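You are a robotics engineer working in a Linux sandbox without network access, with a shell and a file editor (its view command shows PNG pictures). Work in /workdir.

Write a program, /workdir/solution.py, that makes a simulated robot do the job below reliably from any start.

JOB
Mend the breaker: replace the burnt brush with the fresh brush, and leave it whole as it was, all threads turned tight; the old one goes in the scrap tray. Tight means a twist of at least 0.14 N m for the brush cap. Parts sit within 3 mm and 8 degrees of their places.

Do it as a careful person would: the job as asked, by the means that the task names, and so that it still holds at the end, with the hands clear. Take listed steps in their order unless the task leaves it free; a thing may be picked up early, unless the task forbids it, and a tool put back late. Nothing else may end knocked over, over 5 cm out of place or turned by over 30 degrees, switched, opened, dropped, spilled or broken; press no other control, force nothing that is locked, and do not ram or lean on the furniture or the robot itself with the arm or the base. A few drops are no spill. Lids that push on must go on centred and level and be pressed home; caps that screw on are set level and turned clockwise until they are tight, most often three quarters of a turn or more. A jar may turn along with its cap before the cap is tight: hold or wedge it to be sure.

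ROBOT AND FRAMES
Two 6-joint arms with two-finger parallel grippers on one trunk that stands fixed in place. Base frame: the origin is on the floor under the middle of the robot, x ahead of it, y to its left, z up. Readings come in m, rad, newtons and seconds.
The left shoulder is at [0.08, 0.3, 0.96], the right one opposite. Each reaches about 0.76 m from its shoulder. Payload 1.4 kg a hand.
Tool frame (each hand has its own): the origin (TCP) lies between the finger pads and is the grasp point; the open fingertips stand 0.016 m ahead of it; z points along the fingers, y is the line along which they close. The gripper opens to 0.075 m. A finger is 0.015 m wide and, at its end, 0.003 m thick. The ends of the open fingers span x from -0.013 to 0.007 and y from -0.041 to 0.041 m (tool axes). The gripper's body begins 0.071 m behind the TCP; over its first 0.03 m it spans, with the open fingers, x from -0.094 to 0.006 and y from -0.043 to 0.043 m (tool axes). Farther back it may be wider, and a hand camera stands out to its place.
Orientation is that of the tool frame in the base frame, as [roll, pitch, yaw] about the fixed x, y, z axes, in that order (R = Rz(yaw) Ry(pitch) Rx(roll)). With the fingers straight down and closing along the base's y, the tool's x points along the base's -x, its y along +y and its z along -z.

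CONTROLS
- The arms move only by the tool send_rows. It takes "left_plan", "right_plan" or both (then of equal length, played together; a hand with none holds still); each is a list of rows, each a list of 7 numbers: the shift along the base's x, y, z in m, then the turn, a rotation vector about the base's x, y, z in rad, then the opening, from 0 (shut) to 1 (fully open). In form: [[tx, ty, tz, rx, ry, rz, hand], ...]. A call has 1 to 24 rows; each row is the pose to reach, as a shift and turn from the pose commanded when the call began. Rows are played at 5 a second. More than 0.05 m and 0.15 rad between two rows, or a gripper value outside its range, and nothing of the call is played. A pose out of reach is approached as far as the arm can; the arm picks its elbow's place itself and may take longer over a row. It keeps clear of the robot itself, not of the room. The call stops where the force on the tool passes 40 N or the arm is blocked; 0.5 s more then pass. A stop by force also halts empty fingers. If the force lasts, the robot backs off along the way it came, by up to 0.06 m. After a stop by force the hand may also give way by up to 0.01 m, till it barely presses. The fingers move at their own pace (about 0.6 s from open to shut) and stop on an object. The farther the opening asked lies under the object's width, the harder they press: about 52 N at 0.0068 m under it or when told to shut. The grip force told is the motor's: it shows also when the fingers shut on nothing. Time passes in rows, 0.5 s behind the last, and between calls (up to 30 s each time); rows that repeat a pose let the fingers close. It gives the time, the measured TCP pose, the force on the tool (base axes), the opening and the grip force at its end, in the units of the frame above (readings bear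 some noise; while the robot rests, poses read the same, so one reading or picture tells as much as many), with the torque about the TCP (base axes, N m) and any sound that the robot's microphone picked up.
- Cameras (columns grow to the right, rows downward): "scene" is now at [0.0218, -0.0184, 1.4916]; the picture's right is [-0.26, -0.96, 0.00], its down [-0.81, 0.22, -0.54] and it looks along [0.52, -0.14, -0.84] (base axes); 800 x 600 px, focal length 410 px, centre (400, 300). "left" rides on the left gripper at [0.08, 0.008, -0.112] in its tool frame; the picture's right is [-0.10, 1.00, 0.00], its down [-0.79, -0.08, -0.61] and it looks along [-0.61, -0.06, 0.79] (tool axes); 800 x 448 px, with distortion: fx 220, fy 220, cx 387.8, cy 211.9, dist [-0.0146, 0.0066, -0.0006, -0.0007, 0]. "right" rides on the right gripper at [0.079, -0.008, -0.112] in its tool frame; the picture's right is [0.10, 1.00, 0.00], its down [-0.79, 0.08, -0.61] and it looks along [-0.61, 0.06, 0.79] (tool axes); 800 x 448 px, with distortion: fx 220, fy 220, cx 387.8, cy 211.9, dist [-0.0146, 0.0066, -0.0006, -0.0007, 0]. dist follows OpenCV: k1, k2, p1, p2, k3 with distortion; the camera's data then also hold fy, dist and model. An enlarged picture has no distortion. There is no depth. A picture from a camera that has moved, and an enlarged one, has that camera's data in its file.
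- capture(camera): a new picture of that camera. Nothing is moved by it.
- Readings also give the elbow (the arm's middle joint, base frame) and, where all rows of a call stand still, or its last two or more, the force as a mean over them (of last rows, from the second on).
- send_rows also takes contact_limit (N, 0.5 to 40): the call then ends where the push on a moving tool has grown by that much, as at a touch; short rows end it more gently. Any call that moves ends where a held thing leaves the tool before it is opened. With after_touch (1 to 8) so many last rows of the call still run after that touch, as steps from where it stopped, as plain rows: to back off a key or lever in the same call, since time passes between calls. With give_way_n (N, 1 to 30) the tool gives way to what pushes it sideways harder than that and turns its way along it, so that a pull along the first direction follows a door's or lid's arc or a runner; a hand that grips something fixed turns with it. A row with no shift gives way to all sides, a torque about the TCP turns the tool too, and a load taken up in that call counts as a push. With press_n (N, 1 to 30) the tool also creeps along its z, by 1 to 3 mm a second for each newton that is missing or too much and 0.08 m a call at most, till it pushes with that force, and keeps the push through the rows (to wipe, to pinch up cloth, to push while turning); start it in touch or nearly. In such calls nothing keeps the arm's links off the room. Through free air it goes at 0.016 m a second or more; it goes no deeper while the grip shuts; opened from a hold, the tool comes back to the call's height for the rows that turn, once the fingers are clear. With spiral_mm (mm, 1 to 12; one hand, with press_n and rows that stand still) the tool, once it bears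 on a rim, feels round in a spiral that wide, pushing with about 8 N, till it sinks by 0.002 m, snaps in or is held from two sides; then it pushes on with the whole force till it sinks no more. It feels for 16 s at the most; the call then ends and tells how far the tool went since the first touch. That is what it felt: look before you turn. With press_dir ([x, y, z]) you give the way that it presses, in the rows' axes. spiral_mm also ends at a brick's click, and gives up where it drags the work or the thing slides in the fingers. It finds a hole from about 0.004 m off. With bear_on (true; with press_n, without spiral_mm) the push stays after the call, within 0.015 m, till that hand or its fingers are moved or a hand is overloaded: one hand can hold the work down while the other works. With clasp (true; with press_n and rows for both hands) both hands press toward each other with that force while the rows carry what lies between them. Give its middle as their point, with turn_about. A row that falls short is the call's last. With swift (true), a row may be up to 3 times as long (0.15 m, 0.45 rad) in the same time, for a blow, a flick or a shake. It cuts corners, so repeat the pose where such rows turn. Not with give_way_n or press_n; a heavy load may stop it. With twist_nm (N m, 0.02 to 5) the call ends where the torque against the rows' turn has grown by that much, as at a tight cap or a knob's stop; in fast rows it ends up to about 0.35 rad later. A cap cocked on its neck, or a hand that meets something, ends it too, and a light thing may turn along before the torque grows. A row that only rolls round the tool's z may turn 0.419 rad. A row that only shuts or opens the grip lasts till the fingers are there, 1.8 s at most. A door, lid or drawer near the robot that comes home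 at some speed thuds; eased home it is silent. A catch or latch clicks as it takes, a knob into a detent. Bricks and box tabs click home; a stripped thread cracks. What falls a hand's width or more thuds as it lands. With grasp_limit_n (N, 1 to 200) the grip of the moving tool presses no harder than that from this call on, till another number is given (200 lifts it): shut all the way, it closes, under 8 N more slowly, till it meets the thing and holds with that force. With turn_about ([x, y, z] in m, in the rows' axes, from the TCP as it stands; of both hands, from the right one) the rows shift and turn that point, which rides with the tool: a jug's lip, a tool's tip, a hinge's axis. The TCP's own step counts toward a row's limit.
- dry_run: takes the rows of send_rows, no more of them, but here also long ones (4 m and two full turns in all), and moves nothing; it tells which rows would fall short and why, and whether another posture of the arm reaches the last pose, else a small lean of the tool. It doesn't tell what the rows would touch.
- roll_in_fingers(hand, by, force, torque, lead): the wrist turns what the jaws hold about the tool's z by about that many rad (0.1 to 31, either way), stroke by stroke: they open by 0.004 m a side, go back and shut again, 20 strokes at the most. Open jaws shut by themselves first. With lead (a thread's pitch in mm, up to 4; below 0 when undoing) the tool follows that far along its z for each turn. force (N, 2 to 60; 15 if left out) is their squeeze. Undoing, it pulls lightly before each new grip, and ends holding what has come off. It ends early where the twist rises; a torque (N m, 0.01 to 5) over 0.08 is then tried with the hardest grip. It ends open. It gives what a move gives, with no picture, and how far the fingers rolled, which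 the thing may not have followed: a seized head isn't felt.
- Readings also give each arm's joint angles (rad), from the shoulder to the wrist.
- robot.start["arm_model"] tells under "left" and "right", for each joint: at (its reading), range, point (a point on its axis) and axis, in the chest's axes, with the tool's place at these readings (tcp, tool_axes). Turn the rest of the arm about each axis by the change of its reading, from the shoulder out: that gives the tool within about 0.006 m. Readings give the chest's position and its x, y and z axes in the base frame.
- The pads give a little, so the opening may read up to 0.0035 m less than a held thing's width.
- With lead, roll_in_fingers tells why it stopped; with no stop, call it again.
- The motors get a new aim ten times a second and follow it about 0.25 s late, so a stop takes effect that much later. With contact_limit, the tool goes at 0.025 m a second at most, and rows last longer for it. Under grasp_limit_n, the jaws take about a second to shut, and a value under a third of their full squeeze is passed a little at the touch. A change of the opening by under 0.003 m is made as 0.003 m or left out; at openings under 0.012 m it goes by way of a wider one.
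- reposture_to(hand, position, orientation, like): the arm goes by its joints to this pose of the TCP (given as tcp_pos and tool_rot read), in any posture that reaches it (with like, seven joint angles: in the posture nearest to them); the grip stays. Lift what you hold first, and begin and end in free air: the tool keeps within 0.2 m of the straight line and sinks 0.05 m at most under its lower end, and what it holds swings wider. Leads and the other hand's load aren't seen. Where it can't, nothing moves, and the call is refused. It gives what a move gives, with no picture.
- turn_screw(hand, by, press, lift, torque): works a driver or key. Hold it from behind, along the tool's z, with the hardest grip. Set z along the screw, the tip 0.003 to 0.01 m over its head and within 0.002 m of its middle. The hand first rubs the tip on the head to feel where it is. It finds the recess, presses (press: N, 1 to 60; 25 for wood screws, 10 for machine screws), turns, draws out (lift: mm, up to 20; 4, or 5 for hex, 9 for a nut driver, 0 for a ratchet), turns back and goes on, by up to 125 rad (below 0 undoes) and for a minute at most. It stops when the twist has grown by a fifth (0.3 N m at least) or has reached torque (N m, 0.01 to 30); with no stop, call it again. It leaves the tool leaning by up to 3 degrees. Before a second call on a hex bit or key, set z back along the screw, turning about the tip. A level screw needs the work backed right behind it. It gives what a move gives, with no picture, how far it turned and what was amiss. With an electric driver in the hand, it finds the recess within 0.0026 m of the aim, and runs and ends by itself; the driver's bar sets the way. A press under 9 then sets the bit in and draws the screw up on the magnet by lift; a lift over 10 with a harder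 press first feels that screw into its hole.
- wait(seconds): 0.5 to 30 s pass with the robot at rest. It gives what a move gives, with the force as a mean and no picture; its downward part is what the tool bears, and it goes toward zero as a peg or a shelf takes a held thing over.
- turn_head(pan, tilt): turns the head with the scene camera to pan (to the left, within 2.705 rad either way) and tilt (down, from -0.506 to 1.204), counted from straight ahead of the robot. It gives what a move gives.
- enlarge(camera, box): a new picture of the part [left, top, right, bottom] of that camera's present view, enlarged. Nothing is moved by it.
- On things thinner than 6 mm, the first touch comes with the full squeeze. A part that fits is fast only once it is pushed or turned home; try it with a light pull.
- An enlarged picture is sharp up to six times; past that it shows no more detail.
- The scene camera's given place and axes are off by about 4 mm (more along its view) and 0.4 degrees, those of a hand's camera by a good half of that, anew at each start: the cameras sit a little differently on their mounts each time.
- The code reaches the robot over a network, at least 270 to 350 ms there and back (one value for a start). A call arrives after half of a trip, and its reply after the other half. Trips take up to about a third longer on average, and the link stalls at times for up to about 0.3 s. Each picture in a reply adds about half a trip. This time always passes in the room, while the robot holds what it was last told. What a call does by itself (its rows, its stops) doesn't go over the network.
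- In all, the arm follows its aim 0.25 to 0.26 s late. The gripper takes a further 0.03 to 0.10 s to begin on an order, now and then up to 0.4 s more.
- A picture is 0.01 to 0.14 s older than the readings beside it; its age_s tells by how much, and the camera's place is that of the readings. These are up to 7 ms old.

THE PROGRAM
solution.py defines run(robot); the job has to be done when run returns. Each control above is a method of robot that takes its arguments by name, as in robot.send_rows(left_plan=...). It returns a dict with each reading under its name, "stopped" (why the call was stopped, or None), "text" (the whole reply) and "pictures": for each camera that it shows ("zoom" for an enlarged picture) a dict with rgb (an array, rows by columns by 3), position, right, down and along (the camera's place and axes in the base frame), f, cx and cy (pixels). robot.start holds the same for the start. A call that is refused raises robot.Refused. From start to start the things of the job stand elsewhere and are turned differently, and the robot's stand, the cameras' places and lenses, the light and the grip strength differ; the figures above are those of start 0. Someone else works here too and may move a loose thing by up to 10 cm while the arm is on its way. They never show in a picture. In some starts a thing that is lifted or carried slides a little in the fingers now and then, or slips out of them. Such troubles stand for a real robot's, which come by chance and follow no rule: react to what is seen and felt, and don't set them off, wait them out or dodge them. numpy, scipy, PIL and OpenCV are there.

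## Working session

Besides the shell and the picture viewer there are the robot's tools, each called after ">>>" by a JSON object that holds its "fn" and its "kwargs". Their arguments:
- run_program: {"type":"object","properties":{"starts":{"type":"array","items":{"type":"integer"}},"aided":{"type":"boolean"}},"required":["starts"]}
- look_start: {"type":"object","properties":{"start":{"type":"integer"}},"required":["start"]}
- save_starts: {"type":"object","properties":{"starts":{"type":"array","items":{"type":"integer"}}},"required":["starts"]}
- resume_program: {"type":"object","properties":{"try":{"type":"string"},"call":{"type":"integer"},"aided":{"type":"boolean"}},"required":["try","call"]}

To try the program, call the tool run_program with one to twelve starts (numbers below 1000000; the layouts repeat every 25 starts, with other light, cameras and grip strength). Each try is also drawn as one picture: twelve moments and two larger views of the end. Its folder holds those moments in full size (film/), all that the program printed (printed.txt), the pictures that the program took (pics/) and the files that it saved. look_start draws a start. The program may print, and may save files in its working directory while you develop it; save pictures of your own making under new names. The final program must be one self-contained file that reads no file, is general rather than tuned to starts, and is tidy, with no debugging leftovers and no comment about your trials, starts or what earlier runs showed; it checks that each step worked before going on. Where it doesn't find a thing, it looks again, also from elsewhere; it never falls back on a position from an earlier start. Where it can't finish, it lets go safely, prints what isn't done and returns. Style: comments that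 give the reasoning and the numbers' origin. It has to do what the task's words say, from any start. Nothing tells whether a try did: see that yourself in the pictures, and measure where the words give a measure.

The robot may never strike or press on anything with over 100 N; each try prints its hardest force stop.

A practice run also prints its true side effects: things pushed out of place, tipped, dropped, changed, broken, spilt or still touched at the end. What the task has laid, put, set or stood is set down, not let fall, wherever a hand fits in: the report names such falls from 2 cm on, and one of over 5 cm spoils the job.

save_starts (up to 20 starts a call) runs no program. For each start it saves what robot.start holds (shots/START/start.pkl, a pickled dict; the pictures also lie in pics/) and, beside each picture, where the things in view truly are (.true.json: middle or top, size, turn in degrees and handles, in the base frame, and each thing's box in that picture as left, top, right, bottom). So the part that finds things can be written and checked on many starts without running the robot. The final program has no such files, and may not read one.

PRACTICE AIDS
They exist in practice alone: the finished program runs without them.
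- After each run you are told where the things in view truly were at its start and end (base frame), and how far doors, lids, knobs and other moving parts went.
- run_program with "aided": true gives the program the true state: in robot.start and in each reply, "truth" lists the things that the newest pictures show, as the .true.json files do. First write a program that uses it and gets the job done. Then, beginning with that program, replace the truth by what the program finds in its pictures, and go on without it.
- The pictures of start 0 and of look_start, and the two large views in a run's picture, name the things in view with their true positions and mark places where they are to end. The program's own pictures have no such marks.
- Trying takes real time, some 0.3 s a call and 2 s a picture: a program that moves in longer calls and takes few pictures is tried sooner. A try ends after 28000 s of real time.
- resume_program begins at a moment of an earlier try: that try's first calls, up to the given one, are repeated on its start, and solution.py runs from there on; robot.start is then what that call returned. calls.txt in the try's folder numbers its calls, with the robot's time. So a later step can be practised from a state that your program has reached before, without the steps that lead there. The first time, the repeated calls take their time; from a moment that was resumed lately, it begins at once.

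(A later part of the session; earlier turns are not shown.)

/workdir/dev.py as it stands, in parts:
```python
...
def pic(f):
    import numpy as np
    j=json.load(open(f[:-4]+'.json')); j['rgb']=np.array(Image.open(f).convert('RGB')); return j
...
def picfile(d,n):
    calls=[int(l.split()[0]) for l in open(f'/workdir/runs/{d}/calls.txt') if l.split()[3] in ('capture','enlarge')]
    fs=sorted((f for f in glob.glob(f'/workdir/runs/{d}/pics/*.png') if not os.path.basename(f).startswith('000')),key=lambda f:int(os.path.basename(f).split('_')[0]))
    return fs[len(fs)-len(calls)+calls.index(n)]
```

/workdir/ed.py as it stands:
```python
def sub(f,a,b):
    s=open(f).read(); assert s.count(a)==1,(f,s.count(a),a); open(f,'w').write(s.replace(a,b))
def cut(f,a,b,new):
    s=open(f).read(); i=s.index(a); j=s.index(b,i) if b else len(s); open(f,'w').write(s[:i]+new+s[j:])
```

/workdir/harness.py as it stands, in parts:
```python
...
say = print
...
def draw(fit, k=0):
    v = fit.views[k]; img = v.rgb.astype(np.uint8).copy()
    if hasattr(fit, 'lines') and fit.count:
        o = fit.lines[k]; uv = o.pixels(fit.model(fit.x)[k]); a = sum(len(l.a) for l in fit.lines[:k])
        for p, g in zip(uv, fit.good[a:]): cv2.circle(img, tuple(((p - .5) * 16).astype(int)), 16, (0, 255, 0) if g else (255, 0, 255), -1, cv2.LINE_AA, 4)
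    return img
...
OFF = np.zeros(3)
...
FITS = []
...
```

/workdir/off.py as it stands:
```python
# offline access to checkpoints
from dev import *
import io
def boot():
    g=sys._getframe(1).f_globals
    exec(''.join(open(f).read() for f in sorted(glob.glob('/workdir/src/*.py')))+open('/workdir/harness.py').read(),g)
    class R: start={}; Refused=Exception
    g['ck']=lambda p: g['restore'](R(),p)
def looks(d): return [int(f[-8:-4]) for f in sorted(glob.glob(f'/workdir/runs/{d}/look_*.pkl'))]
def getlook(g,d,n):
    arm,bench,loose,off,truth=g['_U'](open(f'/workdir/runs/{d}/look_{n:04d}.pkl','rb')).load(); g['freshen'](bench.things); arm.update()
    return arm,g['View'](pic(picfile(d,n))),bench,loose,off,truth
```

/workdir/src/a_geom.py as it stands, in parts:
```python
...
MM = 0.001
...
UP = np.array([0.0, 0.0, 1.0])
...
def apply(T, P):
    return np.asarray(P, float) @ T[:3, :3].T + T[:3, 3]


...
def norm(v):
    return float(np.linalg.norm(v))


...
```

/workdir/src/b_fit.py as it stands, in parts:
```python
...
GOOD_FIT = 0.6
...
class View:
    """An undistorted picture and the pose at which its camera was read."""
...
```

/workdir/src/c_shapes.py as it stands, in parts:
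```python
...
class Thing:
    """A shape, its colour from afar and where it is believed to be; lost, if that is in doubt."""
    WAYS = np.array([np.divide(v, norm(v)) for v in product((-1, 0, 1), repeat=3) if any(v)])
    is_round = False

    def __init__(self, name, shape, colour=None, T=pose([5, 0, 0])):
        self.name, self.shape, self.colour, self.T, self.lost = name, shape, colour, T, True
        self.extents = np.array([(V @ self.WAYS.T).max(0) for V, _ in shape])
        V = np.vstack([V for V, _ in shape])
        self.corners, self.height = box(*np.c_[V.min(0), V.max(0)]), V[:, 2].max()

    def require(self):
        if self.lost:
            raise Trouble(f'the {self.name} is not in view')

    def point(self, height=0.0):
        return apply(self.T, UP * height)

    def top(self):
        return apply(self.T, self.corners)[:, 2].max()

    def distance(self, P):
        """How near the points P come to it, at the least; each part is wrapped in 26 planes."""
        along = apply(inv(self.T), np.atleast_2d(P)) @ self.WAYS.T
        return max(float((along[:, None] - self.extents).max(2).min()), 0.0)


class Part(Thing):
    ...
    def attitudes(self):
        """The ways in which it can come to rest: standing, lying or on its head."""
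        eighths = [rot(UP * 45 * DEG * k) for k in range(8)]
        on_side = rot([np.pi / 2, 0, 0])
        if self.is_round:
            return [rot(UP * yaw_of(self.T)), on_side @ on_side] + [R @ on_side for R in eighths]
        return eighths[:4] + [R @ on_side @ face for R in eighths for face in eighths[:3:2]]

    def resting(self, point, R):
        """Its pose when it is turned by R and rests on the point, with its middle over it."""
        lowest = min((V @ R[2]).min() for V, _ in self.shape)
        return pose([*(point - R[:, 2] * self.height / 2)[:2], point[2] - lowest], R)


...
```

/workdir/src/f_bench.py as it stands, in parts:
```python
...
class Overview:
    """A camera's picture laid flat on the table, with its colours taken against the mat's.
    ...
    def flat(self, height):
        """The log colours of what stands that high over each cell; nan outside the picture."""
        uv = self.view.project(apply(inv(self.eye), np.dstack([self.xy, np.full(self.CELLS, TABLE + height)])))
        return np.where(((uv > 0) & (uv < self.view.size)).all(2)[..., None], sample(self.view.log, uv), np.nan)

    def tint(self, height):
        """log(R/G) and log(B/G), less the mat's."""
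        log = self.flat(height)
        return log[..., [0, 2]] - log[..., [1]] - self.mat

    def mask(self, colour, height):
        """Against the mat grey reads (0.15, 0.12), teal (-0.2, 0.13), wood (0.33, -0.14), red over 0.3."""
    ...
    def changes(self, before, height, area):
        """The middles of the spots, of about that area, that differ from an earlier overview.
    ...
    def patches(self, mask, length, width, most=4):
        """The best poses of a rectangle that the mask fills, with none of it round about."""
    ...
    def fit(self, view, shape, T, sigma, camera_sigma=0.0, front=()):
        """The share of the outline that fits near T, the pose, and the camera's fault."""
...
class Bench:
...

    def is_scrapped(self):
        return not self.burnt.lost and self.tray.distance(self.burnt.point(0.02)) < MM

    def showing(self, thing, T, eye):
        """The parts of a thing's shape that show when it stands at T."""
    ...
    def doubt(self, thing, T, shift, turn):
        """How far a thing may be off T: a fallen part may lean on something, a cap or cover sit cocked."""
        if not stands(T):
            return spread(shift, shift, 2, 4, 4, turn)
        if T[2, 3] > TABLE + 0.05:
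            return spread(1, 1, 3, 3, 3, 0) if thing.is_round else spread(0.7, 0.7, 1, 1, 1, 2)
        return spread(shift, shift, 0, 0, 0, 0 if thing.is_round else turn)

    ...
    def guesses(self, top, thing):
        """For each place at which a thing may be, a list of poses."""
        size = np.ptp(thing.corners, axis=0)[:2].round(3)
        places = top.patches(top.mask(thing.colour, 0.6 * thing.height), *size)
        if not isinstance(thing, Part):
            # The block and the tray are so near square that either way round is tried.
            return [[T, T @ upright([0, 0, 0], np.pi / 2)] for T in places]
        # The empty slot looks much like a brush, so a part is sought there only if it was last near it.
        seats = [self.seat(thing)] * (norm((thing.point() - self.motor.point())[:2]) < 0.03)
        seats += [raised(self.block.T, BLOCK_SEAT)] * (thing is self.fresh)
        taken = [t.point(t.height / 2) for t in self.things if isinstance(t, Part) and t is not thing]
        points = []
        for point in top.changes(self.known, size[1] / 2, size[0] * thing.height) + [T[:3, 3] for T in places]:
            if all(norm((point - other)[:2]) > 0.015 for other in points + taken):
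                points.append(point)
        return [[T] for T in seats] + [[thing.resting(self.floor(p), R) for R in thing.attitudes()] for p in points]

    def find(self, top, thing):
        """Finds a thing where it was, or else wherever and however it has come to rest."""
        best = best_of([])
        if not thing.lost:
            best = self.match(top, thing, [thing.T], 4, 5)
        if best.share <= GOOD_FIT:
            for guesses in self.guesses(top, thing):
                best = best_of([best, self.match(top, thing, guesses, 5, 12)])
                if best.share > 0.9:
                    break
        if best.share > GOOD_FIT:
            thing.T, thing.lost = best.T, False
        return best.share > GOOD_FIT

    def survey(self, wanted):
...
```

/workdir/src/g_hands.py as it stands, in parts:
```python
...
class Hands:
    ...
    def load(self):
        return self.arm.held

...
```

```bash
cd /workdir && grep -n -B9 -A8 "While trying" runs/044_start7005/log.txt | cut -c1-260; echo; grep -n -B3 -A8 "While trying" runs/044_start7000/log.txt | cut -c1-200; grep -h "lowered burnt" runs/04[34]_*/log.txt | cut -c1-70 | sed 's/   lowered burnt brush//' | tr '\n' ';'
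```

```text
49-   find scene cap False 1.0  vs truth [ 0.1 -1.   0.1] tilt 0.1/0 yaw 50/10.0
50-   find scene fresh brush False 0.94  vs truth [ 0.3  0.2 -0.2] tilt 0.0/0 yaw 99/-81.0
51-plan scrap the burnt brush left h9/l15 h10/l15
52-   [169] look left q=0.97 try 0/1 d=[-0.  -0.2 -0. ][-0. -0.  0.] motor:294/0.98 burnt brush:39/0.97 | burnt brush moved [0.  0.  0.2][-0.   0.  -0.1] vs truth [0.1 0.  0. ] tilt 0.0/0 yaw -81/-81.0
53-   [171] look left q=0.86 try 0/1 d=[ 0.  0. -0.][0. 0. 0.] motor:293/0.95 burnt brush:44/0.86 | burnt brush moved [-0.   0.1  0.2][-0.   0.   0.1] vs truth [0.1 0.1 0.2] tilt 0.0/0 yaw -80/-81.0
54-   [181] look left q=1.00 try 0/1 d=[ 0.8  0.1 -0.8][ 0.3 -0.   0. ] motor:175/0.94 scrap tray:94/1.00 | scrap tray moved [-1.1 -0.3  0.2][-0. -0. -0.] vs truth [ 1.  -1.8  0.2] tilt 0.0/0 yaw 105/-76.0
55-   [182] look left q=0.85 try 0/1 d=[ 0.  -0.   0.1][0. 0. 0.] motor:175/0.95 burnt brush:73/0.85 | burnt brush moved [0.1 0.2 0.1][ 0.   0.3 -0.1] vs truth [-0.1 -1.1  1.7] tilt 0.2/0 yaw -80/-80.0
56-   lowered burnt brush [-0.9 -1.1  1. ] [-2.1  2.6  1.6]
57-   [188] LOOK FAILED ['motor:149/0.93 burnt brush:60/0.23', 'motor:149/0.93 burnt brush:59/0.32', 'motor:149/0.95 burnt brush:60/0.38', 'motor:149/0.93 burnt brush:59/0.37', 'motor:150/0.94 burnt brush:61/0.23', 'motor:150/0.94 burnt brush:59/0.37', 'motor:
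58:While trying to scrap the burnt brush: the burnt brush is not seen where it should be
59-   find scene scrap tray False 1.0  vs truth [ 2.  -1.5  0.2] tilt 0.0/0 yaw 105/-76.0
60-   find scene cover False 1.0  vs truth [-0.1 -1.5  0.1] tilt 0.0/0 yaw -161/-161.0
61-   find scene cap False 1.0  vs truth [ 0.1 -1.1  0.1] tilt 0.1/0 yaw 50/10.0
62-   find scene burnt brush True 0.63  vs truth [-8.8 -0.6  0.3] tilt 90.1/90 yaw 114/-63.0
63-      shares [0.63, 0.59, 0.59, 0.47, 0.0] 100 5s
64-   find scene fresh brush False 0.94  vs truth [ 0.3  0.3 -0.2] tilt 0.0/0 yaw 99/-81.0
65-=== checkpoint scrap_the_burnt_brush at call 205 t=344
66-   find scene scrap tray False 0.99  vs truth [ 2.  -1.5  0.2] tilt 0.0/0 yaw 105/-76.0

78-   find scene cap False 0.94  vs truth [-2.7 -1.1  0.2] tilt 0.3/0 yaw 59/29.0
79-plan put the cap on left h9/l10 h9/l10
80-   [230] LOOK FAILED ['motor:0/0.00 cap:0/0.00', 'motor:0/0.00 cap:0/0.00', 'motor:0/0.00 cap:0/0.00', 'motor:0/0.00 cap:63/0.16', 'motor:0/0.00 cap:0/0.00', 'motor:0/0.00 cap:0/0.00', 'motor:0/0.0
81:While trying to screw the cap on: the cap is not seen where it should be
82-   find scene scrap tray False 1.0  vs truth [ 0.3 -0.6  0.1] tilt 0.0/0 yaw 105/-75.0
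83-   find scene cover False 1.0  vs truth [-0.3 -1.1  0.1] tilt 0.0/0 yaw -161/-161.0
84-   find scene cap True 0.93  vs truth [-2.6 -0.7  0.1] tilt 0.0/0 yaw 59/30.0
85-      shares [0.93, 0.64, 0.63, 0.58, 0.55] 20 2s
86-plan put the cap on left h9/l10 h9/l10
87-   [243] look left q=1.00 try 0/1 d=[-2.  -3.6 -3.3][-0.7  0.1 -0. ] motor:6/1.00 cap:84/1.00 | cap moved [-1.5  0.6  0. ][ 0.  -0.1  0.1] vs truth [-4.1 -0.1  0.1] tilt 0.1/0 yaw 59/30.0
88-   [245] look left q=1.00 try 0/1 d=[ 0.1 -0.1 -0.1][-0.  0.  0.] motor:0/0.00 cap:91/1.00 | cap moved [-0.1  0.4  0. ][ 0.  -0.1  0.2] vs truth [-4.3  0.3  0.1] tilt 0.1/0 yaw 60/30.0
89-   [254] look left q=0.90 try 0/1 d=[ 0.1 -0.1  0.2][-0.1 -0.  -0. ] motor:306/0.93 cap:105/0.90 | cap moved [ 0.3 -0.1  0.3][-0.  -0.4  0. ] vs truth [ 0.7 -0.2 -0.2] tilt 0.8/0 yaw 59/30.0
 [-0.5 -0.5  0. ] [-1.7  3.3  4. ]; [-0.8 -1.4  0.6] [0.5 0.2 4.9]; [-0.5 -0.3  0.6] [ 1.  -0.7  5.2]; [ 2.3 -2.8  0.3] [-2.1  2.9  1.4]; [ 0.5 -0.5  0.2] [ 0.4 -0.2  2.2]; [-0.7  0.   0.8] [-0.4  0.6  1. ]; [-0.1 -0.6 -0.1] [-0.1  1.4  1.9]; [-1.5 -0.1  0.4] [-0.7  0.7  2.4]; [ 0.4 -0.6  0.4] [ 1.2 -0.6  3.7]; [-0.4 -1.2  0.3] [-0.9 -0.9  4. ]; [ 0.1 -1.  -0.8] [0.3 0.6 3.8]; [ 0.6 -0.6  0.6] [-1.  -1.8  5.6]; [ 0.4 -2.8  0.1] [0.3 1.2 3.1]; [ 0.4 -0.5  0. ] [-0.2  0.6  3.9]; [ 0.1 -1.3 -0.1] [-0.7  1.1  4.7]; [-0.7 -0.6  0.4] [ 1.4 -0.7  1.9]; [0.2 0.4 1.5] [ 0.8 -0.5  4.5]; [-0.9 -1.1  1. ] [-2.1  2.6  1.6]; [ 0.3 -1.6  0.7] [ 0.  -0.2  4.5]; [-0.8 -0.3  1.9] [-0.2 -0.3  0.5]; [-0.1  0.3  0.7] [-1.4  2.   0.5]; [-1.1  0.4  0.8] [ 0.5 -0.4  0.6]; [0.7 0.9 0.1] [-0.2  0.1  4.6]; [-0.  -0.2 -0.3] [0.1 0.2 4.2];
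```

```bash
cd /workdir && ls runs/044_start7000/*bad* runs/044_start7005/*bad* runs/044_start7005/*find*; python3 - <<'E'
import cv2,numpy as np,glob
a=cv2.imread(glob.glob('runs/044_start7000/*bad*')[0]); b=cv2.imread('runs/044_start7000/fit_0243_ok.jpg')
c=cv2.imread(glob.glob('runs/044_start7005/*bad*')[0]); d=cv2.imread('runs/044_start7005/fit_0182_ok.jpg')
cv2.imwrite('tmp.png',cv2.resize(np.vstack([np.hstack([a,b]),np.hstack([c,d])]),None,fx=.8,fy=.8,interpolation=cv2.INTER_AREA))
E
sed -n 222,245p runs/044_start7000/calls.txt | cut -c1-120
```

```text
runs/044_start7000/fit_0230_bad.jpg
runs/044_start7005/fit_0009_find.jpg
runs/044_start7005/fit_0188_bad.jpg
runs/044_start7005/fit_0204_find.jpg
222 388.8 s turn_head
223 389.1 s capture
224 389.6 s enlarge
225 390.2 s enlarge
226 390.8 s enlarge
227 391.4 s enlarge
228 395.7 s send_rows
229 396.0 s enlarge
230 396.9 s enlarge
231 398.6 s send_rows
232 399.8 s send_rows
233 402.0 s send_rows
234 404.7 s send_rows
235 406.0 s turn_head
236 406.3 s capture
237 406.8 s enlarge
238 407.4 s enlarge
239 408.0 s enlarge
240 408.7 s enlarge
241 410.2 s enlarge
242 415.0 s send_rows
243 415.4 s enlarge
244 417.0 s send_rows
245 417.3 s enlarge
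```

View /workdir/tmp.png

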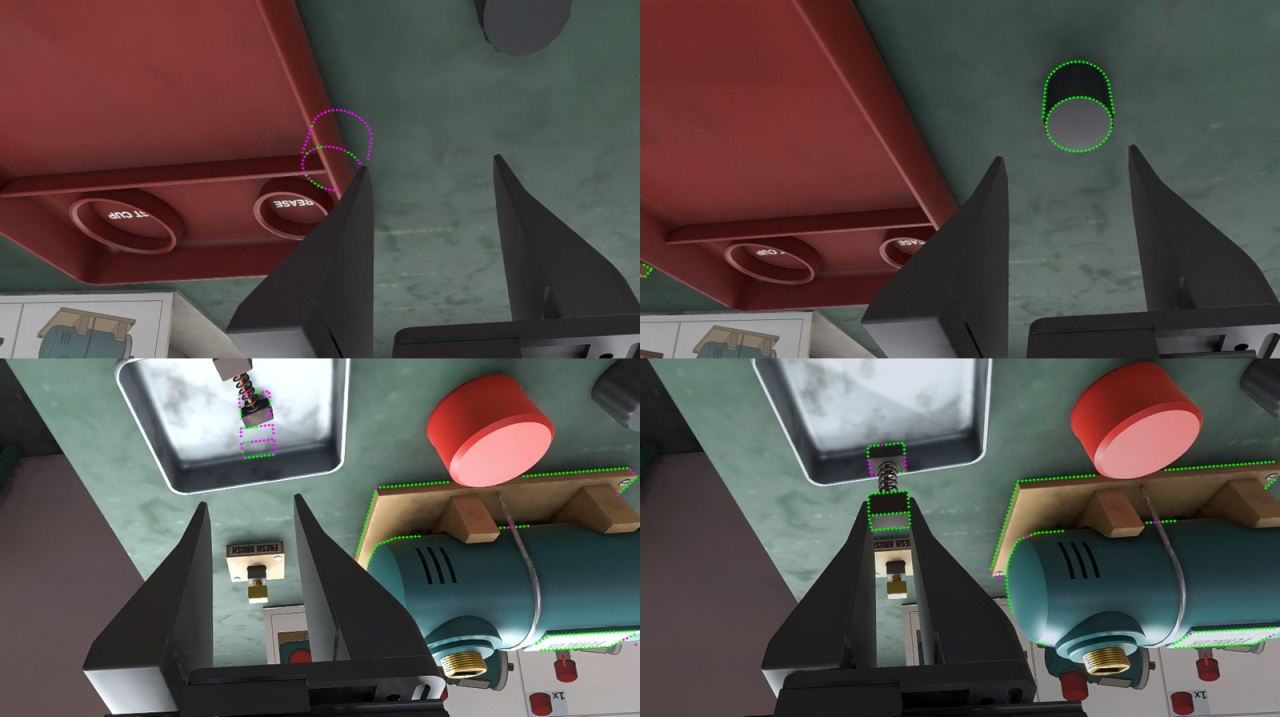

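```bash
cd /workdir && python3 - <<'E'
from ed import *
F='src/f_bench.py'
sub(F,"""    def is_scrapped(self):
        return not self.burnt.lost and self.tray.distance(self.burnt.point(0.02)) < MM
""","""    def is_in_tray(self, T):
        return self.tray.distance(apply(T, UP * 0.02)) < MM

    def is_scrapped(self):
        return not self.burnt.lost and self.is_in_tray(self.burnt.T)
""")
sub(F,"""        if best.share > GOOD_FIT:
            thing.T, thing.lost = best.T, False
        return best.share > GOOD_FIT
""","""        # A burnt brush that has toppled inside the tray is not gripped again, so a rough match will do.
        toppled = thing is self.burnt and best.share > 0.4 and self.is_in_tray(thing.T) and self.is_in_tray(best.T)
        found = toppled or best.share > GOOD_FIT
        if found:
            thing.T, thing.lost = best.T, False
        return found
""")
E
sh mk.sh; cat src/*.py | awk 'length>120'
```

```text
(no output)
```

>>> {"fn": "run_program", "kwargs": {"starts": [31012,31013,31014,31015,31016,31017,31018,31019,52000,52001,52003,52008], "aided": true}}

```text
start 31012: the program ran to its end; ended at 675 s after 383 calls; force stops 0; side effects: none; picture: runs/045_start31012/film.png
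truly, at the start (base frame, m): fresh brush middle [0.485, -0.18, 0.765], turned -81.0 degrees; brush cover middle [0.443, -0.045, 0.866], turned -81.0 degrees; scrap top [0.335, -0.226, 0.744], turned 153.0 degrees; red tray middle [0.326, 0.276, 0.758], turned -81.0 degrees; scrap tray middle [0.335, -0.226, 0.754], turned 153.0 degrees; brush leaflet middle [0.678, 0.014, 0.873], turned -69.0 degrees
truly, at the end (base frame, m): brush cover middle [0.443, -0.045, 0.866], turned -81.0 degrees; burnt brush middle [0.336, -0.226, 0.766], turned -80.0 degrees; scrap top [0.335, -0.226, 0.744], turned 153.0 degrees; red tray middle [0.326, 0.276, 0.758], turned -81.0 degrees; scrap tray middle [0.335, -0.226, 0.754], turned 153.0 degrees
ALL DONE [] 383 673.1

start 31013: the program ran to its end; ended at 736 s after 407 calls; force stops 0; side effects: none; picture: runs/045_start31013/film.png
truly, at the start (base frame, m): fresh brush middle [0.485, -0.08, 0.765], turned -81.0 degrees; brush cover middle [0.443, 0.055, 0.866], turned -81.0 degrees; scrap top [0.344, -0.073, 0.744], turned 111.0 degrees; red tray middle [0.326, 0.376, 0.758], turned -81.0 degrees; scrap tray middle [0.344, -0.073, 0.754], turned 111.0 degrees; brush leaflet middle [0.678, 0.173, 0.873], turned -77.0 degrees
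truly, at the end (base frame, m): fresh brush middle [0.443, 0.055, 0.854], turned -81.0 degrees; brush cover middle [0.443, 0.055, 0.866], turned -83.0 degrees; burnt brush middle [0.343, -0.074, 0.766], turned -81.0 degrees; scrap top [0.344, -0.073, 0.744], turned 111.0 degrees; red tray middle [0.326, 0.376, 0.758], turned -81.0 degrees; scrap tray middle [0.344, -0.073, 0.754], turned 111.0 degrees
ALL DONE [] 407 733.8

start 31014: the program ran to its end; ended at 668 s after 356 calls; force stops 0; side effects: none; picture: runs/045_start31014/film.png
truly, at the start (base frame, m): fresh brush middle [0.485, -0.03, 0.765], turned -81.0 degrees; brush cover middle [0.443, 0.105, 0.866], turned -81.0 degrees; scrap top [0.323, -0.037, 0.744], turned -58.0 degrees; red tray middle [0.326, 0.426, 0.758], turned -81.0 degrees; brush leaflet middle [0.654, 0.149, 0.873], turned -80.0 degrees; scrap tray middle [0.323, -0.037, 0.754], turned -58.0 degrees
truly, at the end (base frame, m): fresh brush middle [0.443, 0.105, 0.854], turned -81.0 degrees; brush cover middle [0.443, 0.105, 0.866], turned -88.0 degrees; burnt brush middle [0.323, -0.039, 0.766], turned -80.0 degrees; scrap top [0.323, -0.037, 0.744], turned -58.0 degrees; red tray middle [0.326, 0.426, 0.758], turned -81.0 degrees
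ALL DONE [] 356 665.9
While trying to take the cover off: the cover has slipped out of the fingers

start 31015: the program ran to its end; ended at 678 s after 373 calls; force stops 0; side effects: none; picture: runs/045_start31015/film.png
truly, at the start (base frame, m): fresh brush middle [0.485, -0.08, 0.765], turned -81.0 degrees; brush cover middle [0.443, 0.055, 0.866], turned -81.0 degrees; scrap top [0.333, -0.008, 0.744], turned -92.0 degrees; red tray middle [0.326, 0.376, 0.758], turned -81.0 degrees; scrap tray middle [0.333, -0.008, 0.754], turned -92.0 degrees; brush leaflet middle [0.701, 0.125, 0.873], turned -77.0 degrees
truly, at the end (base frame, m): fresh brush middle [0.443, 0.056, 0.854], turned -81.0 degrees; brush cover middle [0.443, 0.055, 0.866], turned -77.0 degrees; burnt brush middle [0.334, -0.008, 0.766], turned -80.0 degrees; scrap top [0.333, -0.008, 0.744], turned -92.0 degrees; red tray middle [0.326, 0.376, 0.758], turned -81.0 degrees
ALL DONE [] 373 676.3

start 31016: the program ran to its end; ended at 702 s after 383 calls; force stops 0; side effects: none; picture: runs/045_start31016/film.png
truly, at the start (base frame, m): fresh brush middle [0.485, -0.03, 0.765], turned -81.0 degrees; brush cover middle [0.443, 0.105, 0.866], turned -81.0 degrees; scrap top [0.377, -0.019, 0.744], turned 14.0 degrees; red tray middle [0.326, 0.426, 0.758], turned -81.0 degrees; brush leaflet middle [0.676, 0.173, 0.873], turned -83.0 degrees; scrap tray middle [0.377, -0.019, 0.754], turned 14.0 degrees
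truly, at the end (base frame, m): fresh brush middle [0.443, 0.105, 0.854], turned -81.0 degrees; brush cover middle [0.443, 0.105, 0.866], turned -82.0 degrees; burnt brush middle [0.377, -0.019, 0.766], turned -81.0 degrees; scrap top [0.377, -0.019, 0.744], turned 14.0 degrees; red tray middle [0.326, 0.426, 0.758], turned -81.0 degrees
ALL DONE [] 383 700.4

start 31017: the program ran to its end; ended at 681 s after 363 calls; force stops 0; side effects: none; picture: runs/045_start31017/film.png
truly, at the start (base frame, m): fresh brush middle [0.485, 0.02, 0.765], turned -81.0 degrees; brush cover middle [0.443, 0.155, 0.866], turned -81.0 degrees; scrap top [0.351, 0.055, 0.744], turned -153.0 degrees; red tray middle [0.326, 0.476, 0.758], turned -81.0 degrees; brush leaflet middle [0.668, 0.237, 0.873], turned -83.0 degrees; scrap tray middle [0.351, 0.055, 0.754], turned -153.0 degrees
truly, at the end (base frame, m): fresh brush middle [0.444, 0.155, 0.854], turned -81.0 degrees; brush cover middle [0.443, 0.155, 0.866], turned -81.0 degrees; burnt brush middle [0.351, 0.054, 0.766], turned -80.0 degrees; scrap top [0.351, 0.055, 0.744], turned -153.0 degrees; red tray middle [0.326, 0.476, 0.758], turned -81.0 degrees; brush leaflet middle [0.668, 0.237, 0.873], turned -83.0 degrees
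ALL DONE [] 363 679.0

start 31018: the program ran to its end; ended at 751 s after 413 calls; force stops 0; side effects: none; picture: runs/045_start31018/film.png
truly, at the start (base frame, m): fresh brush middle [0.485, -0.08, 0.765], turned -81.0 degrees; brush cover middle [0.443, 0.055, 0.866], turned -81.0 degrees; scrap top [0.34, -0.038, 0.744], turned -89.0 degrees; red tray middle [0.326, 0.376, 0.758], turned -81.0 degrees; scrap tray middle [0.34, -0.038, 0.754], turned -89.0 degrees; brush leaflet middle [0.671, 0.091, 0.873], turned -81.0 degrees
truly, at the end (base frame, m): fresh brush middle [0.444, 0.056, 0.854], turned -81.0 degrees; brush cover middle [0.443, 0.055, 0.866], turned -81.0 degrees; burnt brush middle [0.342, -0.039, 0.766], turned -80.0 degrees; scrap top [0.34, -0.038, 0.744], turned -89.0 degrees; red tray middle [0.326, 0.376, 0.758], turned -81.0 degrees
ALL DONE [] 413 749.4

start 31019: the program ran to its end; ended at 725 s after 405 calls; force stops 0; side effects: none; picture: runs/045_start31019/film.png
truly, at the start (base frame, m): fresh brush middle [0.485, -0.18, 0.765], turned -81.0 degrees; brush cover middle [0.443, -0.045, 0.866], turned -81.0 degrees; scrap top [0.337, -0.216, 0.744], turned -48.0 degrees; red tray middle [0.326, 0.276, 0.758], turned -81.0 degrees; scrap tray middle [0.337, -0.216, 0.754], turned -48.0 degrees; brush leaflet middle [0.691, 0.071, 0.873], turned -69.0 degrees
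truly, at the end (base frame, m): fresh brush middle [0.443, -0.045, 0.854], turned -84.0 degrees; brush cover middle [0.443, -0.045, 0.866], turned -81.0 degrees; burnt brush middle [0.337, -0.217, 0.766], turned -80.0 degrees; scrap top [0.337, -0.216, 0.744], turned -48.0 degrees; red tray middle [0.326, 0.276, 0.758], turned -81.0 degrees; scrap tray middle [0.337, -0.216, 0.754], turned -48.0 degrees
ALL DONE [] 405 723.8
While trying to press the cover on: the cover is not seen where it should be

start 52000: the program ran to its end; ended at 727 s after 401 calls; force stops 0; side effects: none; picture: runs/045_start52000/film.png
truly, at the start (base frame, m): fresh brush middle [0.435, -0.08, 0.765], turned -81.0 degrees; brush cover middle [0.393, 0.055, 0.866], turned -81.0 degrees; scrap top [0.288, -0.063, 0.744], turned -75.0 degrees; red tray middle [0.276, 0.376, 0.758], turned -81.0 degrees; brush leaflet middle [0.622, 0.11, 0.873], turned -85.0 degrees; scrap tray middle [0.288, -0.063, 0.754], turned -75.0 degrees
truly, at the end (base frame, m): fresh brush middle [0.393, 0.055, 0.854], turned -80.0 degrees; brush cover middle [0.393, 0.055, 0.866], turned -81.0 degrees; burnt brush middle [0.287, -0.064, 0.766], turned -41.0 degrees; scrap top [0.288, -0.063, 0.744], turned -75.0 degrees; red tray middle [0.276, 0.376, 0.758], turned -81.0 degrees; scrap tray middle [0.288, -0.063, 0.754], turned -75.0 degrees
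ALL DONE [] 401 725.5

start 52001: the program ran to its end; ended at 665 s after 363 calls; force stops 0; side effects: none; picture: runs/045_start52001/film.png
truly, at the start (base frame, m): fresh brush middle [0.485, 0.02, 0.765], turned -81.0 degrees; brush cover middle [0.443, 0.155, 0.866], turned -81.0 degrees; scrap top [0.322, -0.016, 0.744], turned -81.0 degrees; red tray middle [0.326, 0.476, 0.758], turned -81.0 degrees; brush leaflet middle [0.674, 0.255, 0.873], turned -77.0 degrees; scrap tray middle [0.322, -0.016, 0.754], turned -81.0 degrees
truly, at the end (base frame, m): fresh brush middle [0.444, 0.155, 0.854], turned -81.0 degrees; brush cover middle [0.443, 0.155, 0.866], turned -81.0 degrees; burnt brush middle [0.322, -0.016, 0.766], turned -81.0 degrees; scrap top [0.322, -0.016, 0.744], turned -81.0 degrees; red tray middle [0.326, 0.476, 0.758], turned -81.0 degrees; brush leaflet middle [0.674, 0.255, 0.873], turned -77.0 degrees
ALL DONE [] 363 663.6

start 52003: the program ran to its end; ended at 734 s after 400 calls; force stops 0; side effects: none; picture: runs/045_start52003/film.png
truly, at the start (base frame, m): fresh brush middle [0.485, 0.02, 0.765], turned -81.0 degrees; brush cover middle [0.443, 0.155, 0.866], turned -81.0 degrees; scrap top [0.307, 0.156, 0.744], turned -46.0 degrees; scrap tray middle [0.307, 0.156, 0.754], turned -46.0 degrees; red tray middle [0.326, 0.476, 0.758], turned -81.0 degrees; brush leaflet middle [0.633, 0.28, 0.873], turned -89.0 degrees
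truly, at the end (base frame, m): fresh brush middle [0.444, 0.155, 0.854], turned -81.0 degrees; brush cover middle [0.443, 0.155, 0.866], turned -80.0 degrees; burnt brush middle [0.305, 0.155, 0.766], turned -50.0 degrees; scrap top [0.307, 0.156, 0.744], turned -46.0 degrees; red tray middle [0.326, 0.476, 0.758], turned -81.0 degrees; scrap tray middle [0.307, 0.156, 0.754], turned -46.0 degrees; brush leaflet middle [0.633, 0.28, 0.873], turned -89.0 degrees
ALL DONE [] 400 732.0
While trying to screw the cap on: the cap is not seen where it should be
 NOT FOUND cap scene

start 52008: the program ran to its end; ended at 673 s after 372 calls; force stops 0; side effects: none; picture: runs/045_start52008/film.png
truly, at the start (base frame, m): fresh brush middle [0.535, -0.03, 0.765], turned -81.0 degrees; brush cover middle [0.493, 0.105, 0.866], turned -81.0 degrees; scrap top [0.427, -0.035, 0.744], turned -26.0 degrees; red tray middle [0.376, 0.426, 0.758], turned -81.0 degrees; scrap tray middle [0.427, -0.035, 0.754], turned -26.0 degrees; brush leaflet middle [0.725, 0.201, 0.873], turned -78.0 degrees
truly, at the end (base frame, m): fresh brush middle [0.493, 0.105, 0.854], turned -81.0 degrees; brush cover middle [0.493, 0.105, 0.866], turned -74.0 degrees; burnt brush middle [0.43, -0.039, 0.766], turned -80.0 degrees; scrap top [0.427, -0.035, 0.744], turned -26.0 degrees; red tray middle [0.376, 0.426, 0.758], turned -81.0 degrees
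ALL DONE [] 372 671.5
While trying to take the cover off: the cover has slipped out of the fingers
```

```bash
cd /workdir && for s in 31014 52008; do grep -n -B4 -A12 "While trying" runs/045_start$s/log.txt | cut -c1-210; echo; done; grep -n -A9 "While trying" runs/045_start52003/log.txt | cut -c1-170
```

```text
11-   [22] look left q=0.95 try 0/1 d=[-0.2  0.6  0.2][ 0.1 -0.   0. ] motor:259/0.95 cover:103/0.99 | cover moved [-0.1 -0.   0.1][0.  0.  0.1] vs truth [-0.3 -0.1  0.6] tilt 0.0/0 yaw -81/-81.0
12-   [26] NOTE ['heard: pop']
13-   [30] look left q=0.99 try 0/1 d=[0.4 1.  0.8][ 0.1 -0.  -0. ] motor:105/0.96 cover:119/0.99 | cover moved [0.3 1.5 0.1][ 0.8  0.2 -0.1] vs truth [-0.2 -0.6  1.1] tilt 0.7/0 yaw -151/-151.0
14-   [32] NOTE ['stopped in row 5 (left hand): the held thing left the tool; the commanded pose is now the measured one']
15:While trying to take the cover off: the cover has slipped out of the fingers
16-   find scene scrap tray False 1.0 [315.2 -34.  740. ] tilt 0
17-   find scene cover True 1.0  vs truth [-0.2 -1.1  0.1] tilt 0.0/0 yaw -151/-158.0
18-      shares [1.0, 0.84, 0.39, 0.37, 0.35] 20 2s
19-   find scene fresh brush False 0.96  vs truth [ 0.   0.2 -0.2] tilt 0.0/0 yaw 99/-81.0
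20-=== checkpoint take_the_cover_off at call 43 t=61
21-   find scene scrap tray False 1.0 [315.2 -34.  740. ] tilt 0
22-   find scene cover False 1.0  vs truth [-0.3 -1.   0.1] tilt 0.0/0 yaw -151/-158.0
23-   find scene fresh brush False 0.96  vs truth [ 0.   0.2 -0.2] tilt 0.0/0 yaw 99/-81.0
24-plan unscrew the cap left h9/l10 10
25-   [51] look left q=0.93 try 0/1 d=[-0.1  0.1 -0. ][-0.   0.   0.1] motor:270/0.96 cap:84/0.93 | cap moved [ 0.2 -0.1  0.3][-0.  -0.1  0.4] vs truth [ 0.2 -0.1  0.3] tilt 0.1/0 yaw -80/-81.0
26-   [53] look left q=0.81 try 0/1 d=[-0.2  0.   0.2][ 0.1 -0.   0.1] motor:251/0.94 cap:94/0.81 | cap moved [ 0.1  0.  -0.1][-0.  -0.1 -0. ] vs truth [ 0.3 -0.1  0.2] tilt 0.1/0 yaw -80/-81.0
27-[59] regrip 40 t=90 left p=[433.4 107.4 873.5] head 59.3 lean 10.0 F=[ 0.4 -0.8  0.9] T=[  0. -11.  -1.] w=33.0 lag=[-0.3 -1.   0.6 -0.5 -0.4  0. ]

10-   [20] look left q=0.98 try 0/1 d=[-1.1 -1.   0.4][ 0.2 -0.1 -0. ] motor:269/0.98 cover:92/1.00 | cover moved [-0.1  0.1  0.4][-0.   0.  -0.1] vs truth [-0.1  0.1  0.4] tilt 0.0/0 yaw -81/-81.0
11-   [22] look left q=0.96 try 0/1 d=[-0.3  0.4  0.3][ 0.1 -0.1  0. ] motor:279/0.96 cover:100/1.00 | cover moved [-0.2 -0.   0.1][ 0.  0. -0.] vs truth [-0.3  0.1  0.6] tilt 0.0/0 yaw -81/-81.0
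12-   [26] NOTE ['heard: pop']
13-   [29] NOTE ['stopped in row 6 (left hand): the held thing left the tool; the commanded pose is now the measured one']
14:While trying to take the cover off: the cover has slipped out of the fingers
15-   find scene scrap tray False 0.99 [422.4 -42.8 740. ] tilt 0
16-   find scene cover True 1.0  vs truth [-0.   0.1  0.1] tilt 0.0/0 yaw -81/-74.0
17-      shares [1.0, 0.83, 0.43, 0.41, 0.41] 40 5s
18-   find scene fresh brush False 0.95  vs truth [-0.5 -0.3 -0.1] tilt 0.0/0 yaw 99/-81.0
19-=== checkpoint take_the_cover_off at call 42 t=54
20-   find scene scrap tray False 0.99 [422.5 -42.8 740. ] tilt 0
21-   find scene cover False 1.0  vs truth [-0.   0.1  0.1] tilt 0.0/0 yaw -81/-74.0
22-   find scene fresh brush False 0.96  vs truth [-0.4 -0.2 -0.1] tilt 0.0/0 yaw 99/-81.0
23-plan unscrew the cap left h9/l10 10
24-   [50] look left q=0.94 try 0/1 d=[-0.3  1.  -0.2][-0.  -0.1  0.1] motor:260/0.94 cap:83/1.00 | cap moved [0.2 0.1 0.1][-0.1 -0.  -0.1] vs truth [0.2 0.2 0.1] tilt 0.1/0 yaw -81/-81.0
25-   [53] look left q=0.93 try 0/1 d=[-0.5  0.3 -0.6][ 0. -0.  0.] motor:262/0.93 cap:91/1.00 | cap moved [ 0.  -0.   0.1][-0.  -0.1 -0.1] vs truth [0.2 0.2 0.2] tilt 0.2/0 yaw -81/-81.0
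26-[60] regrip 40 t=88 left p=[487.2  97.4 878.4] head 49.5 lean 10.3 F=[ 4.8 -2.5  0.6] T=[25. 45. -1.] w=33.0 lag=[-0.3 -0.6  1.4 -1.4 -0.8 -0.5]

75:While trying to screw the cap on: the cap is not seen where it should be
76-   find scene scrap tray False 0.98  vs truth [ 0.7 -0.   0. ] tilt 0.0/0 yaw 134/-46.0
77-   find scene cover False 1.0  vs truth [-1.   0.4  0.1] tilt 0.0/0 yaw -161/-161.0
78-   find scene cap True 0.5  vs truth [61.3 63.   0.2] tilt 0.5/0 yaw 19/-40.0
79-      shares [0.5, 0.5, 0.49, 0.49, 0.48] 60 6s
80-NOT FOUND cap scene
81-   find scene cap True 0.86  vs truth [-0.3  0.9  0.1] tilt 0.0/0 yaw 19/-40.0
82-      shares [0.86, 0.54, 0.52, 0.51, 0.5] 80 7s
83-plan put the cap on left h-91/l20 h9/l20
84-   [241] look left q=0.89 try 0/1 d=[ 0.1  0.3 -0.7][ 0.1 -0.1 -0. ] motor:0/0.00 cap:88/0.89 | cap moved [-1.4 -3.5  0. ][-0.1  0.   0.7] vs truth [-1.8 -2.5  0.1] ti
```

```bash
cd /workdir && ls runs/045_start52003/*find*; grep -n "turn_head" runs/045_start52003/calls.txt | tr '\n' ' '; cat > t12.py <<'E'
from off import *
boot()
d='045_start52003'
calls=[l.split() for l in open(f'runs/{d}/calls.txt')]
heads=[int(c[0])+1 for c in calls if c[3]=='turn_head']
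n=int(sorted(glob.glob(f'runs/{d}/*bad*'))[0][-12:-8])
ns=[h for h in heads if h>n][:2]
ims=[pic(picfile(d,k))['rgb'][150:520,130:680] for k in ns]
Image.fromarray(cv2.resize(np.hstack(ims),None,fx=1.2,fy=1.2)).save('tmp.png')
E
python3 t12.py
```

```text
runs/045_start52003/fit_0009_find.jpg
runs/045_start52003/fit_0226_find.jpg
runs/045_start52003/fit_0237_find.jpg
3:3 7.5 s turn_head 40:40 67.4 s turn_head 142:142 271.7 s turn_head 168:168 313.3 s turn_head 202:202 364.3 s turn_head 216:216 388.4 s turn_head 227:227 401.7 s turn_head 359:359 667.2 s turn_head 397:397 732.0 s turn_head 
```

View /workdir/tmp.png

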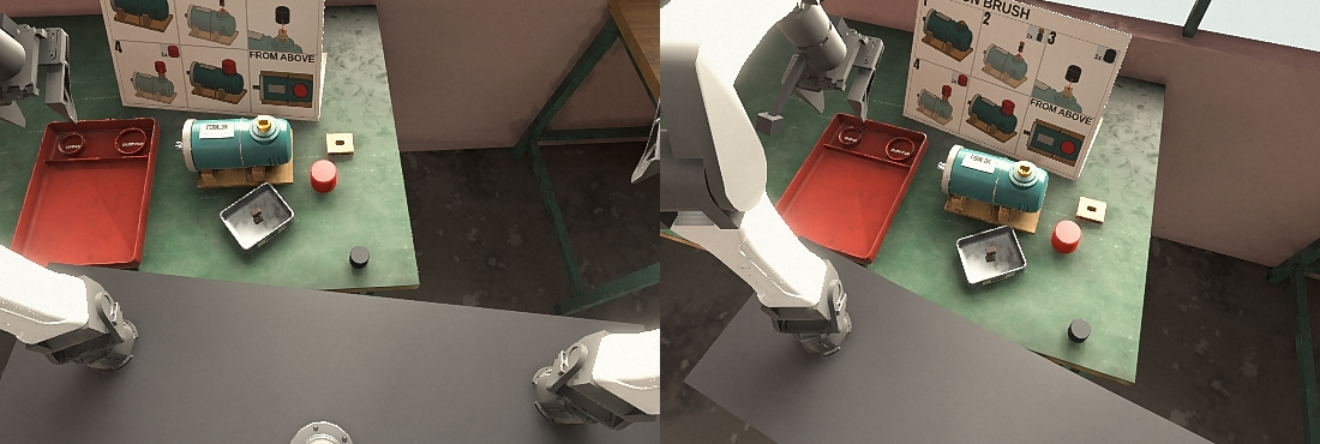

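```bash
cd /workdir && cat > t12.py <<'E'
from off import *
boot()
d='045_start52003'
job=ck(f'{d}/ck_fit_the_fresh_brush.pkl'); b=job.bench
class R:
    def __init__(s,n): s.n=n
    def capture(s,camera): return {'pictures':{camera:pic(picfile(d,s.n))}}
known=Overview(R(203),'scene',b.top.fault); top=Overview(R(217),'scene',b.top.fault)
t=b.cap; size=np.ptp(t.corners,axis=0)[:2].round(3)
say('believed',t.point()*1000, 'OFF',OFF*1000)
say('changes',[p*1000 for p in top.changes(known,size[1]/2,size[0]*t.height)])
say('patches',[T[:3,3]*1000 for T in top.patches(top.mask('grey',0.6*t.height),*size)])
h=size[1]/2
m=((abs(top.tint(h)-known.tint(h)).max(2)>0.09)|(abs(top.flat(h)-known.flat(h)).max(2)>0.6))
im=np.nan_to_num(np.exp(top.flat(h))-12).clip(0,255).astype(np.uint8)
Image.fromarray(cv2.resize(np.hstack([im[:160,100:340],np.dstack([m*255]*3).astype(np.uint8)[:160,100:340],np.dstack([top.mask('grey',0.018)*255]*3).astype(np.uint8)[:160,100:340]]),None,fx=2,fy=2)).save('tmp.png')
for k in range(218,227): 
    j=json.load(open(picfile(d,k)[:-4]+'.json')); say(k,round(j['f']),round(j['cx']),round(j['cy']))
E
python3 t12.py; sed -n 70,75p runs/045_start52003/log.txt | cut -c1-150
```

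```text
believed [301.8  26.3 740.2] OFF [-11.4  -1.8  -0. ]
changes [array([298.1,  27. , 740. ]), array([234. , -35.6, 740. ]), array([480.8, 581. , 740. ])]
patches [array([470., 280., 740.]), array([242.5, -37.5, 740. ]), array([530., 315., 740.]), array([435. , 327.5, 740. ])]
218 1072 541 393
219 1147 576 196
220 2134 400 312
221 2134 382 79
222 2145 223 -108
223 2145 1675 618
224 2145 967 534
225 2145 1015 660
226 2145 1105 468
   find scene scrap tray False 0.98  vs truth [ 0.7 -0.1  0. ] tilt 0.0/0 yaw 134/-46.0
   find scene cover False 1.0  vs truth [-1.   0.4  0.1] tilt 0.0/0 yaw -161/-161.0
   find scene cap False 0.98  vs truth [-0.7 -0.   0.2] tilt 0.5/0 yaw 19/-40.0
plan put the cap on left h29/l10 h9/l10
   [211] LOOK FAILED ['motor:83/0.82 cap:82/0.04', 'motor:83/0.82 cap:80/0.00', 'motor:83/0.84 cap:80/0.05', 'motor:83/0.82 cap:64/0.23', 'motor:83/0.
While trying to screw the cap on: the cap is not seen where it should be
```

View /workdir/tmp.png

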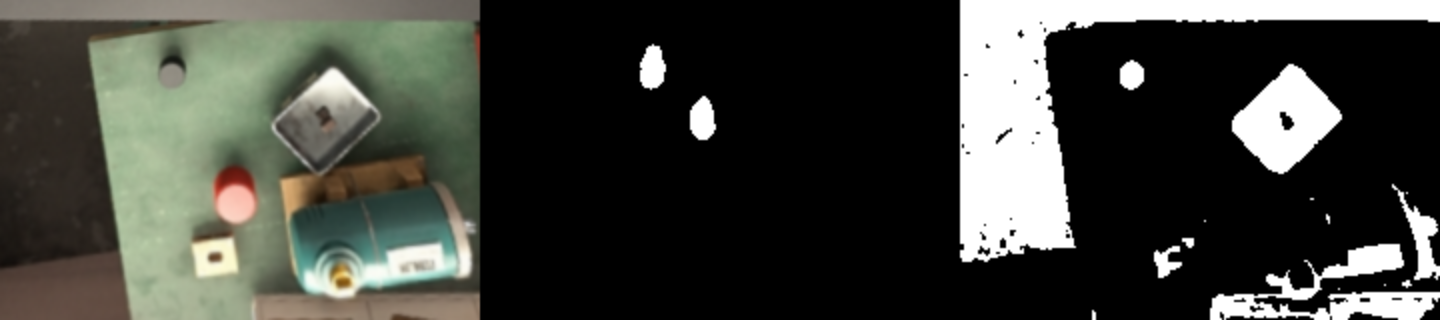

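```bash
cd /workdir && cat >> t12.py <<'E'
v=View(pic(picfile(d,222))); ims=[]
for p in ([.234,-.0356,.74],[.2425,-.0375,.74],[.238,-.0365,.74],[.247,-.0365,.74],[.240,-.030,.74],[.240,-.044,.74]):
    T=t.resting(np.array(p),t.attitudes()[0])
    out=[]
    for s in (5,8):
        m=top.fit(v,b.showing(t,T,top.eye),T,b.doubt(t,T,s,12)); out.append((round(m.share,2),(m.T[:3,3]*1000).round(1)))
        if s==5: ims.append(draw(FITS[0])[200:420,300:500])
    say(p,out)
Image.fromarray(np.hstack(ims)).save('tmp.png')
E
python3 t12.py | tail -6
```

```text
[0.234, -0.0356, 0.74] [(0.44, array([230.2, -34.9, 740.1])), (0.43, array([230.1, -34.9, 740.1]))]
[0.2425, -0.0375, 0.74] [(0.89, array([240.1, -36. , 740.1])), (0.89, array([240.1, -36. , 740.1]))]
[0.238, -0.0365, 0.74] [(0.89, array([240.1, -36. , 740.1])), (0.89, array([240.1, -36. , 740.1]))]
[0.247, -0.0365, 0.74] [(0.89, array([240.1, -36. , 740.1])), (0.89, array([240.1, -36. , 740.1]))]
[0.24, -0.03, 0.74] [(0.89, array([240.1, -35.9, 740.1])), (0.89, array([240.1, -36. , 740.1]))]
[0.24, -0.044, 0.74] [(0.89, array([240.1, -36. , 740.1])), (0.89, array([240.1, -36. , 740.1]))]
```

View /workdir/tmp.png

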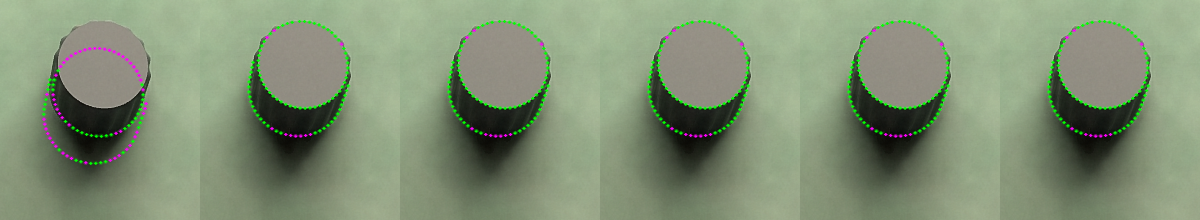

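```bash
cd /workdir && python3 - <<'E'
from ed import *
F='src/f_bench.py'
sub(F,"""        points = []
        for point in top.changes(self.known, size[1] / 2, size[0] * thing.height) + [T[:3, 3] for T in places]:
            if all(norm((point - other)[:2]) > 0.015 for other in points + taken):
                points.append(point)
""","""        # A deep shadow shifts a changed spot by some millimetres, so the colour's patch is tried as well.
        points = top.changes(self.known, size[1] / 2, size[0] * thing.height) + [T[:3, 3] for T in places]
        points = [point for point in points if all(norm((point - other)[:2]) > 0.015 for other in taken)]
""")
E
sh mk.sh; cat src/*.py | awk 'length>120'; rm -rf runs/03[89]_* runs/042_* runs/044_*
```

```text
(no output)
```

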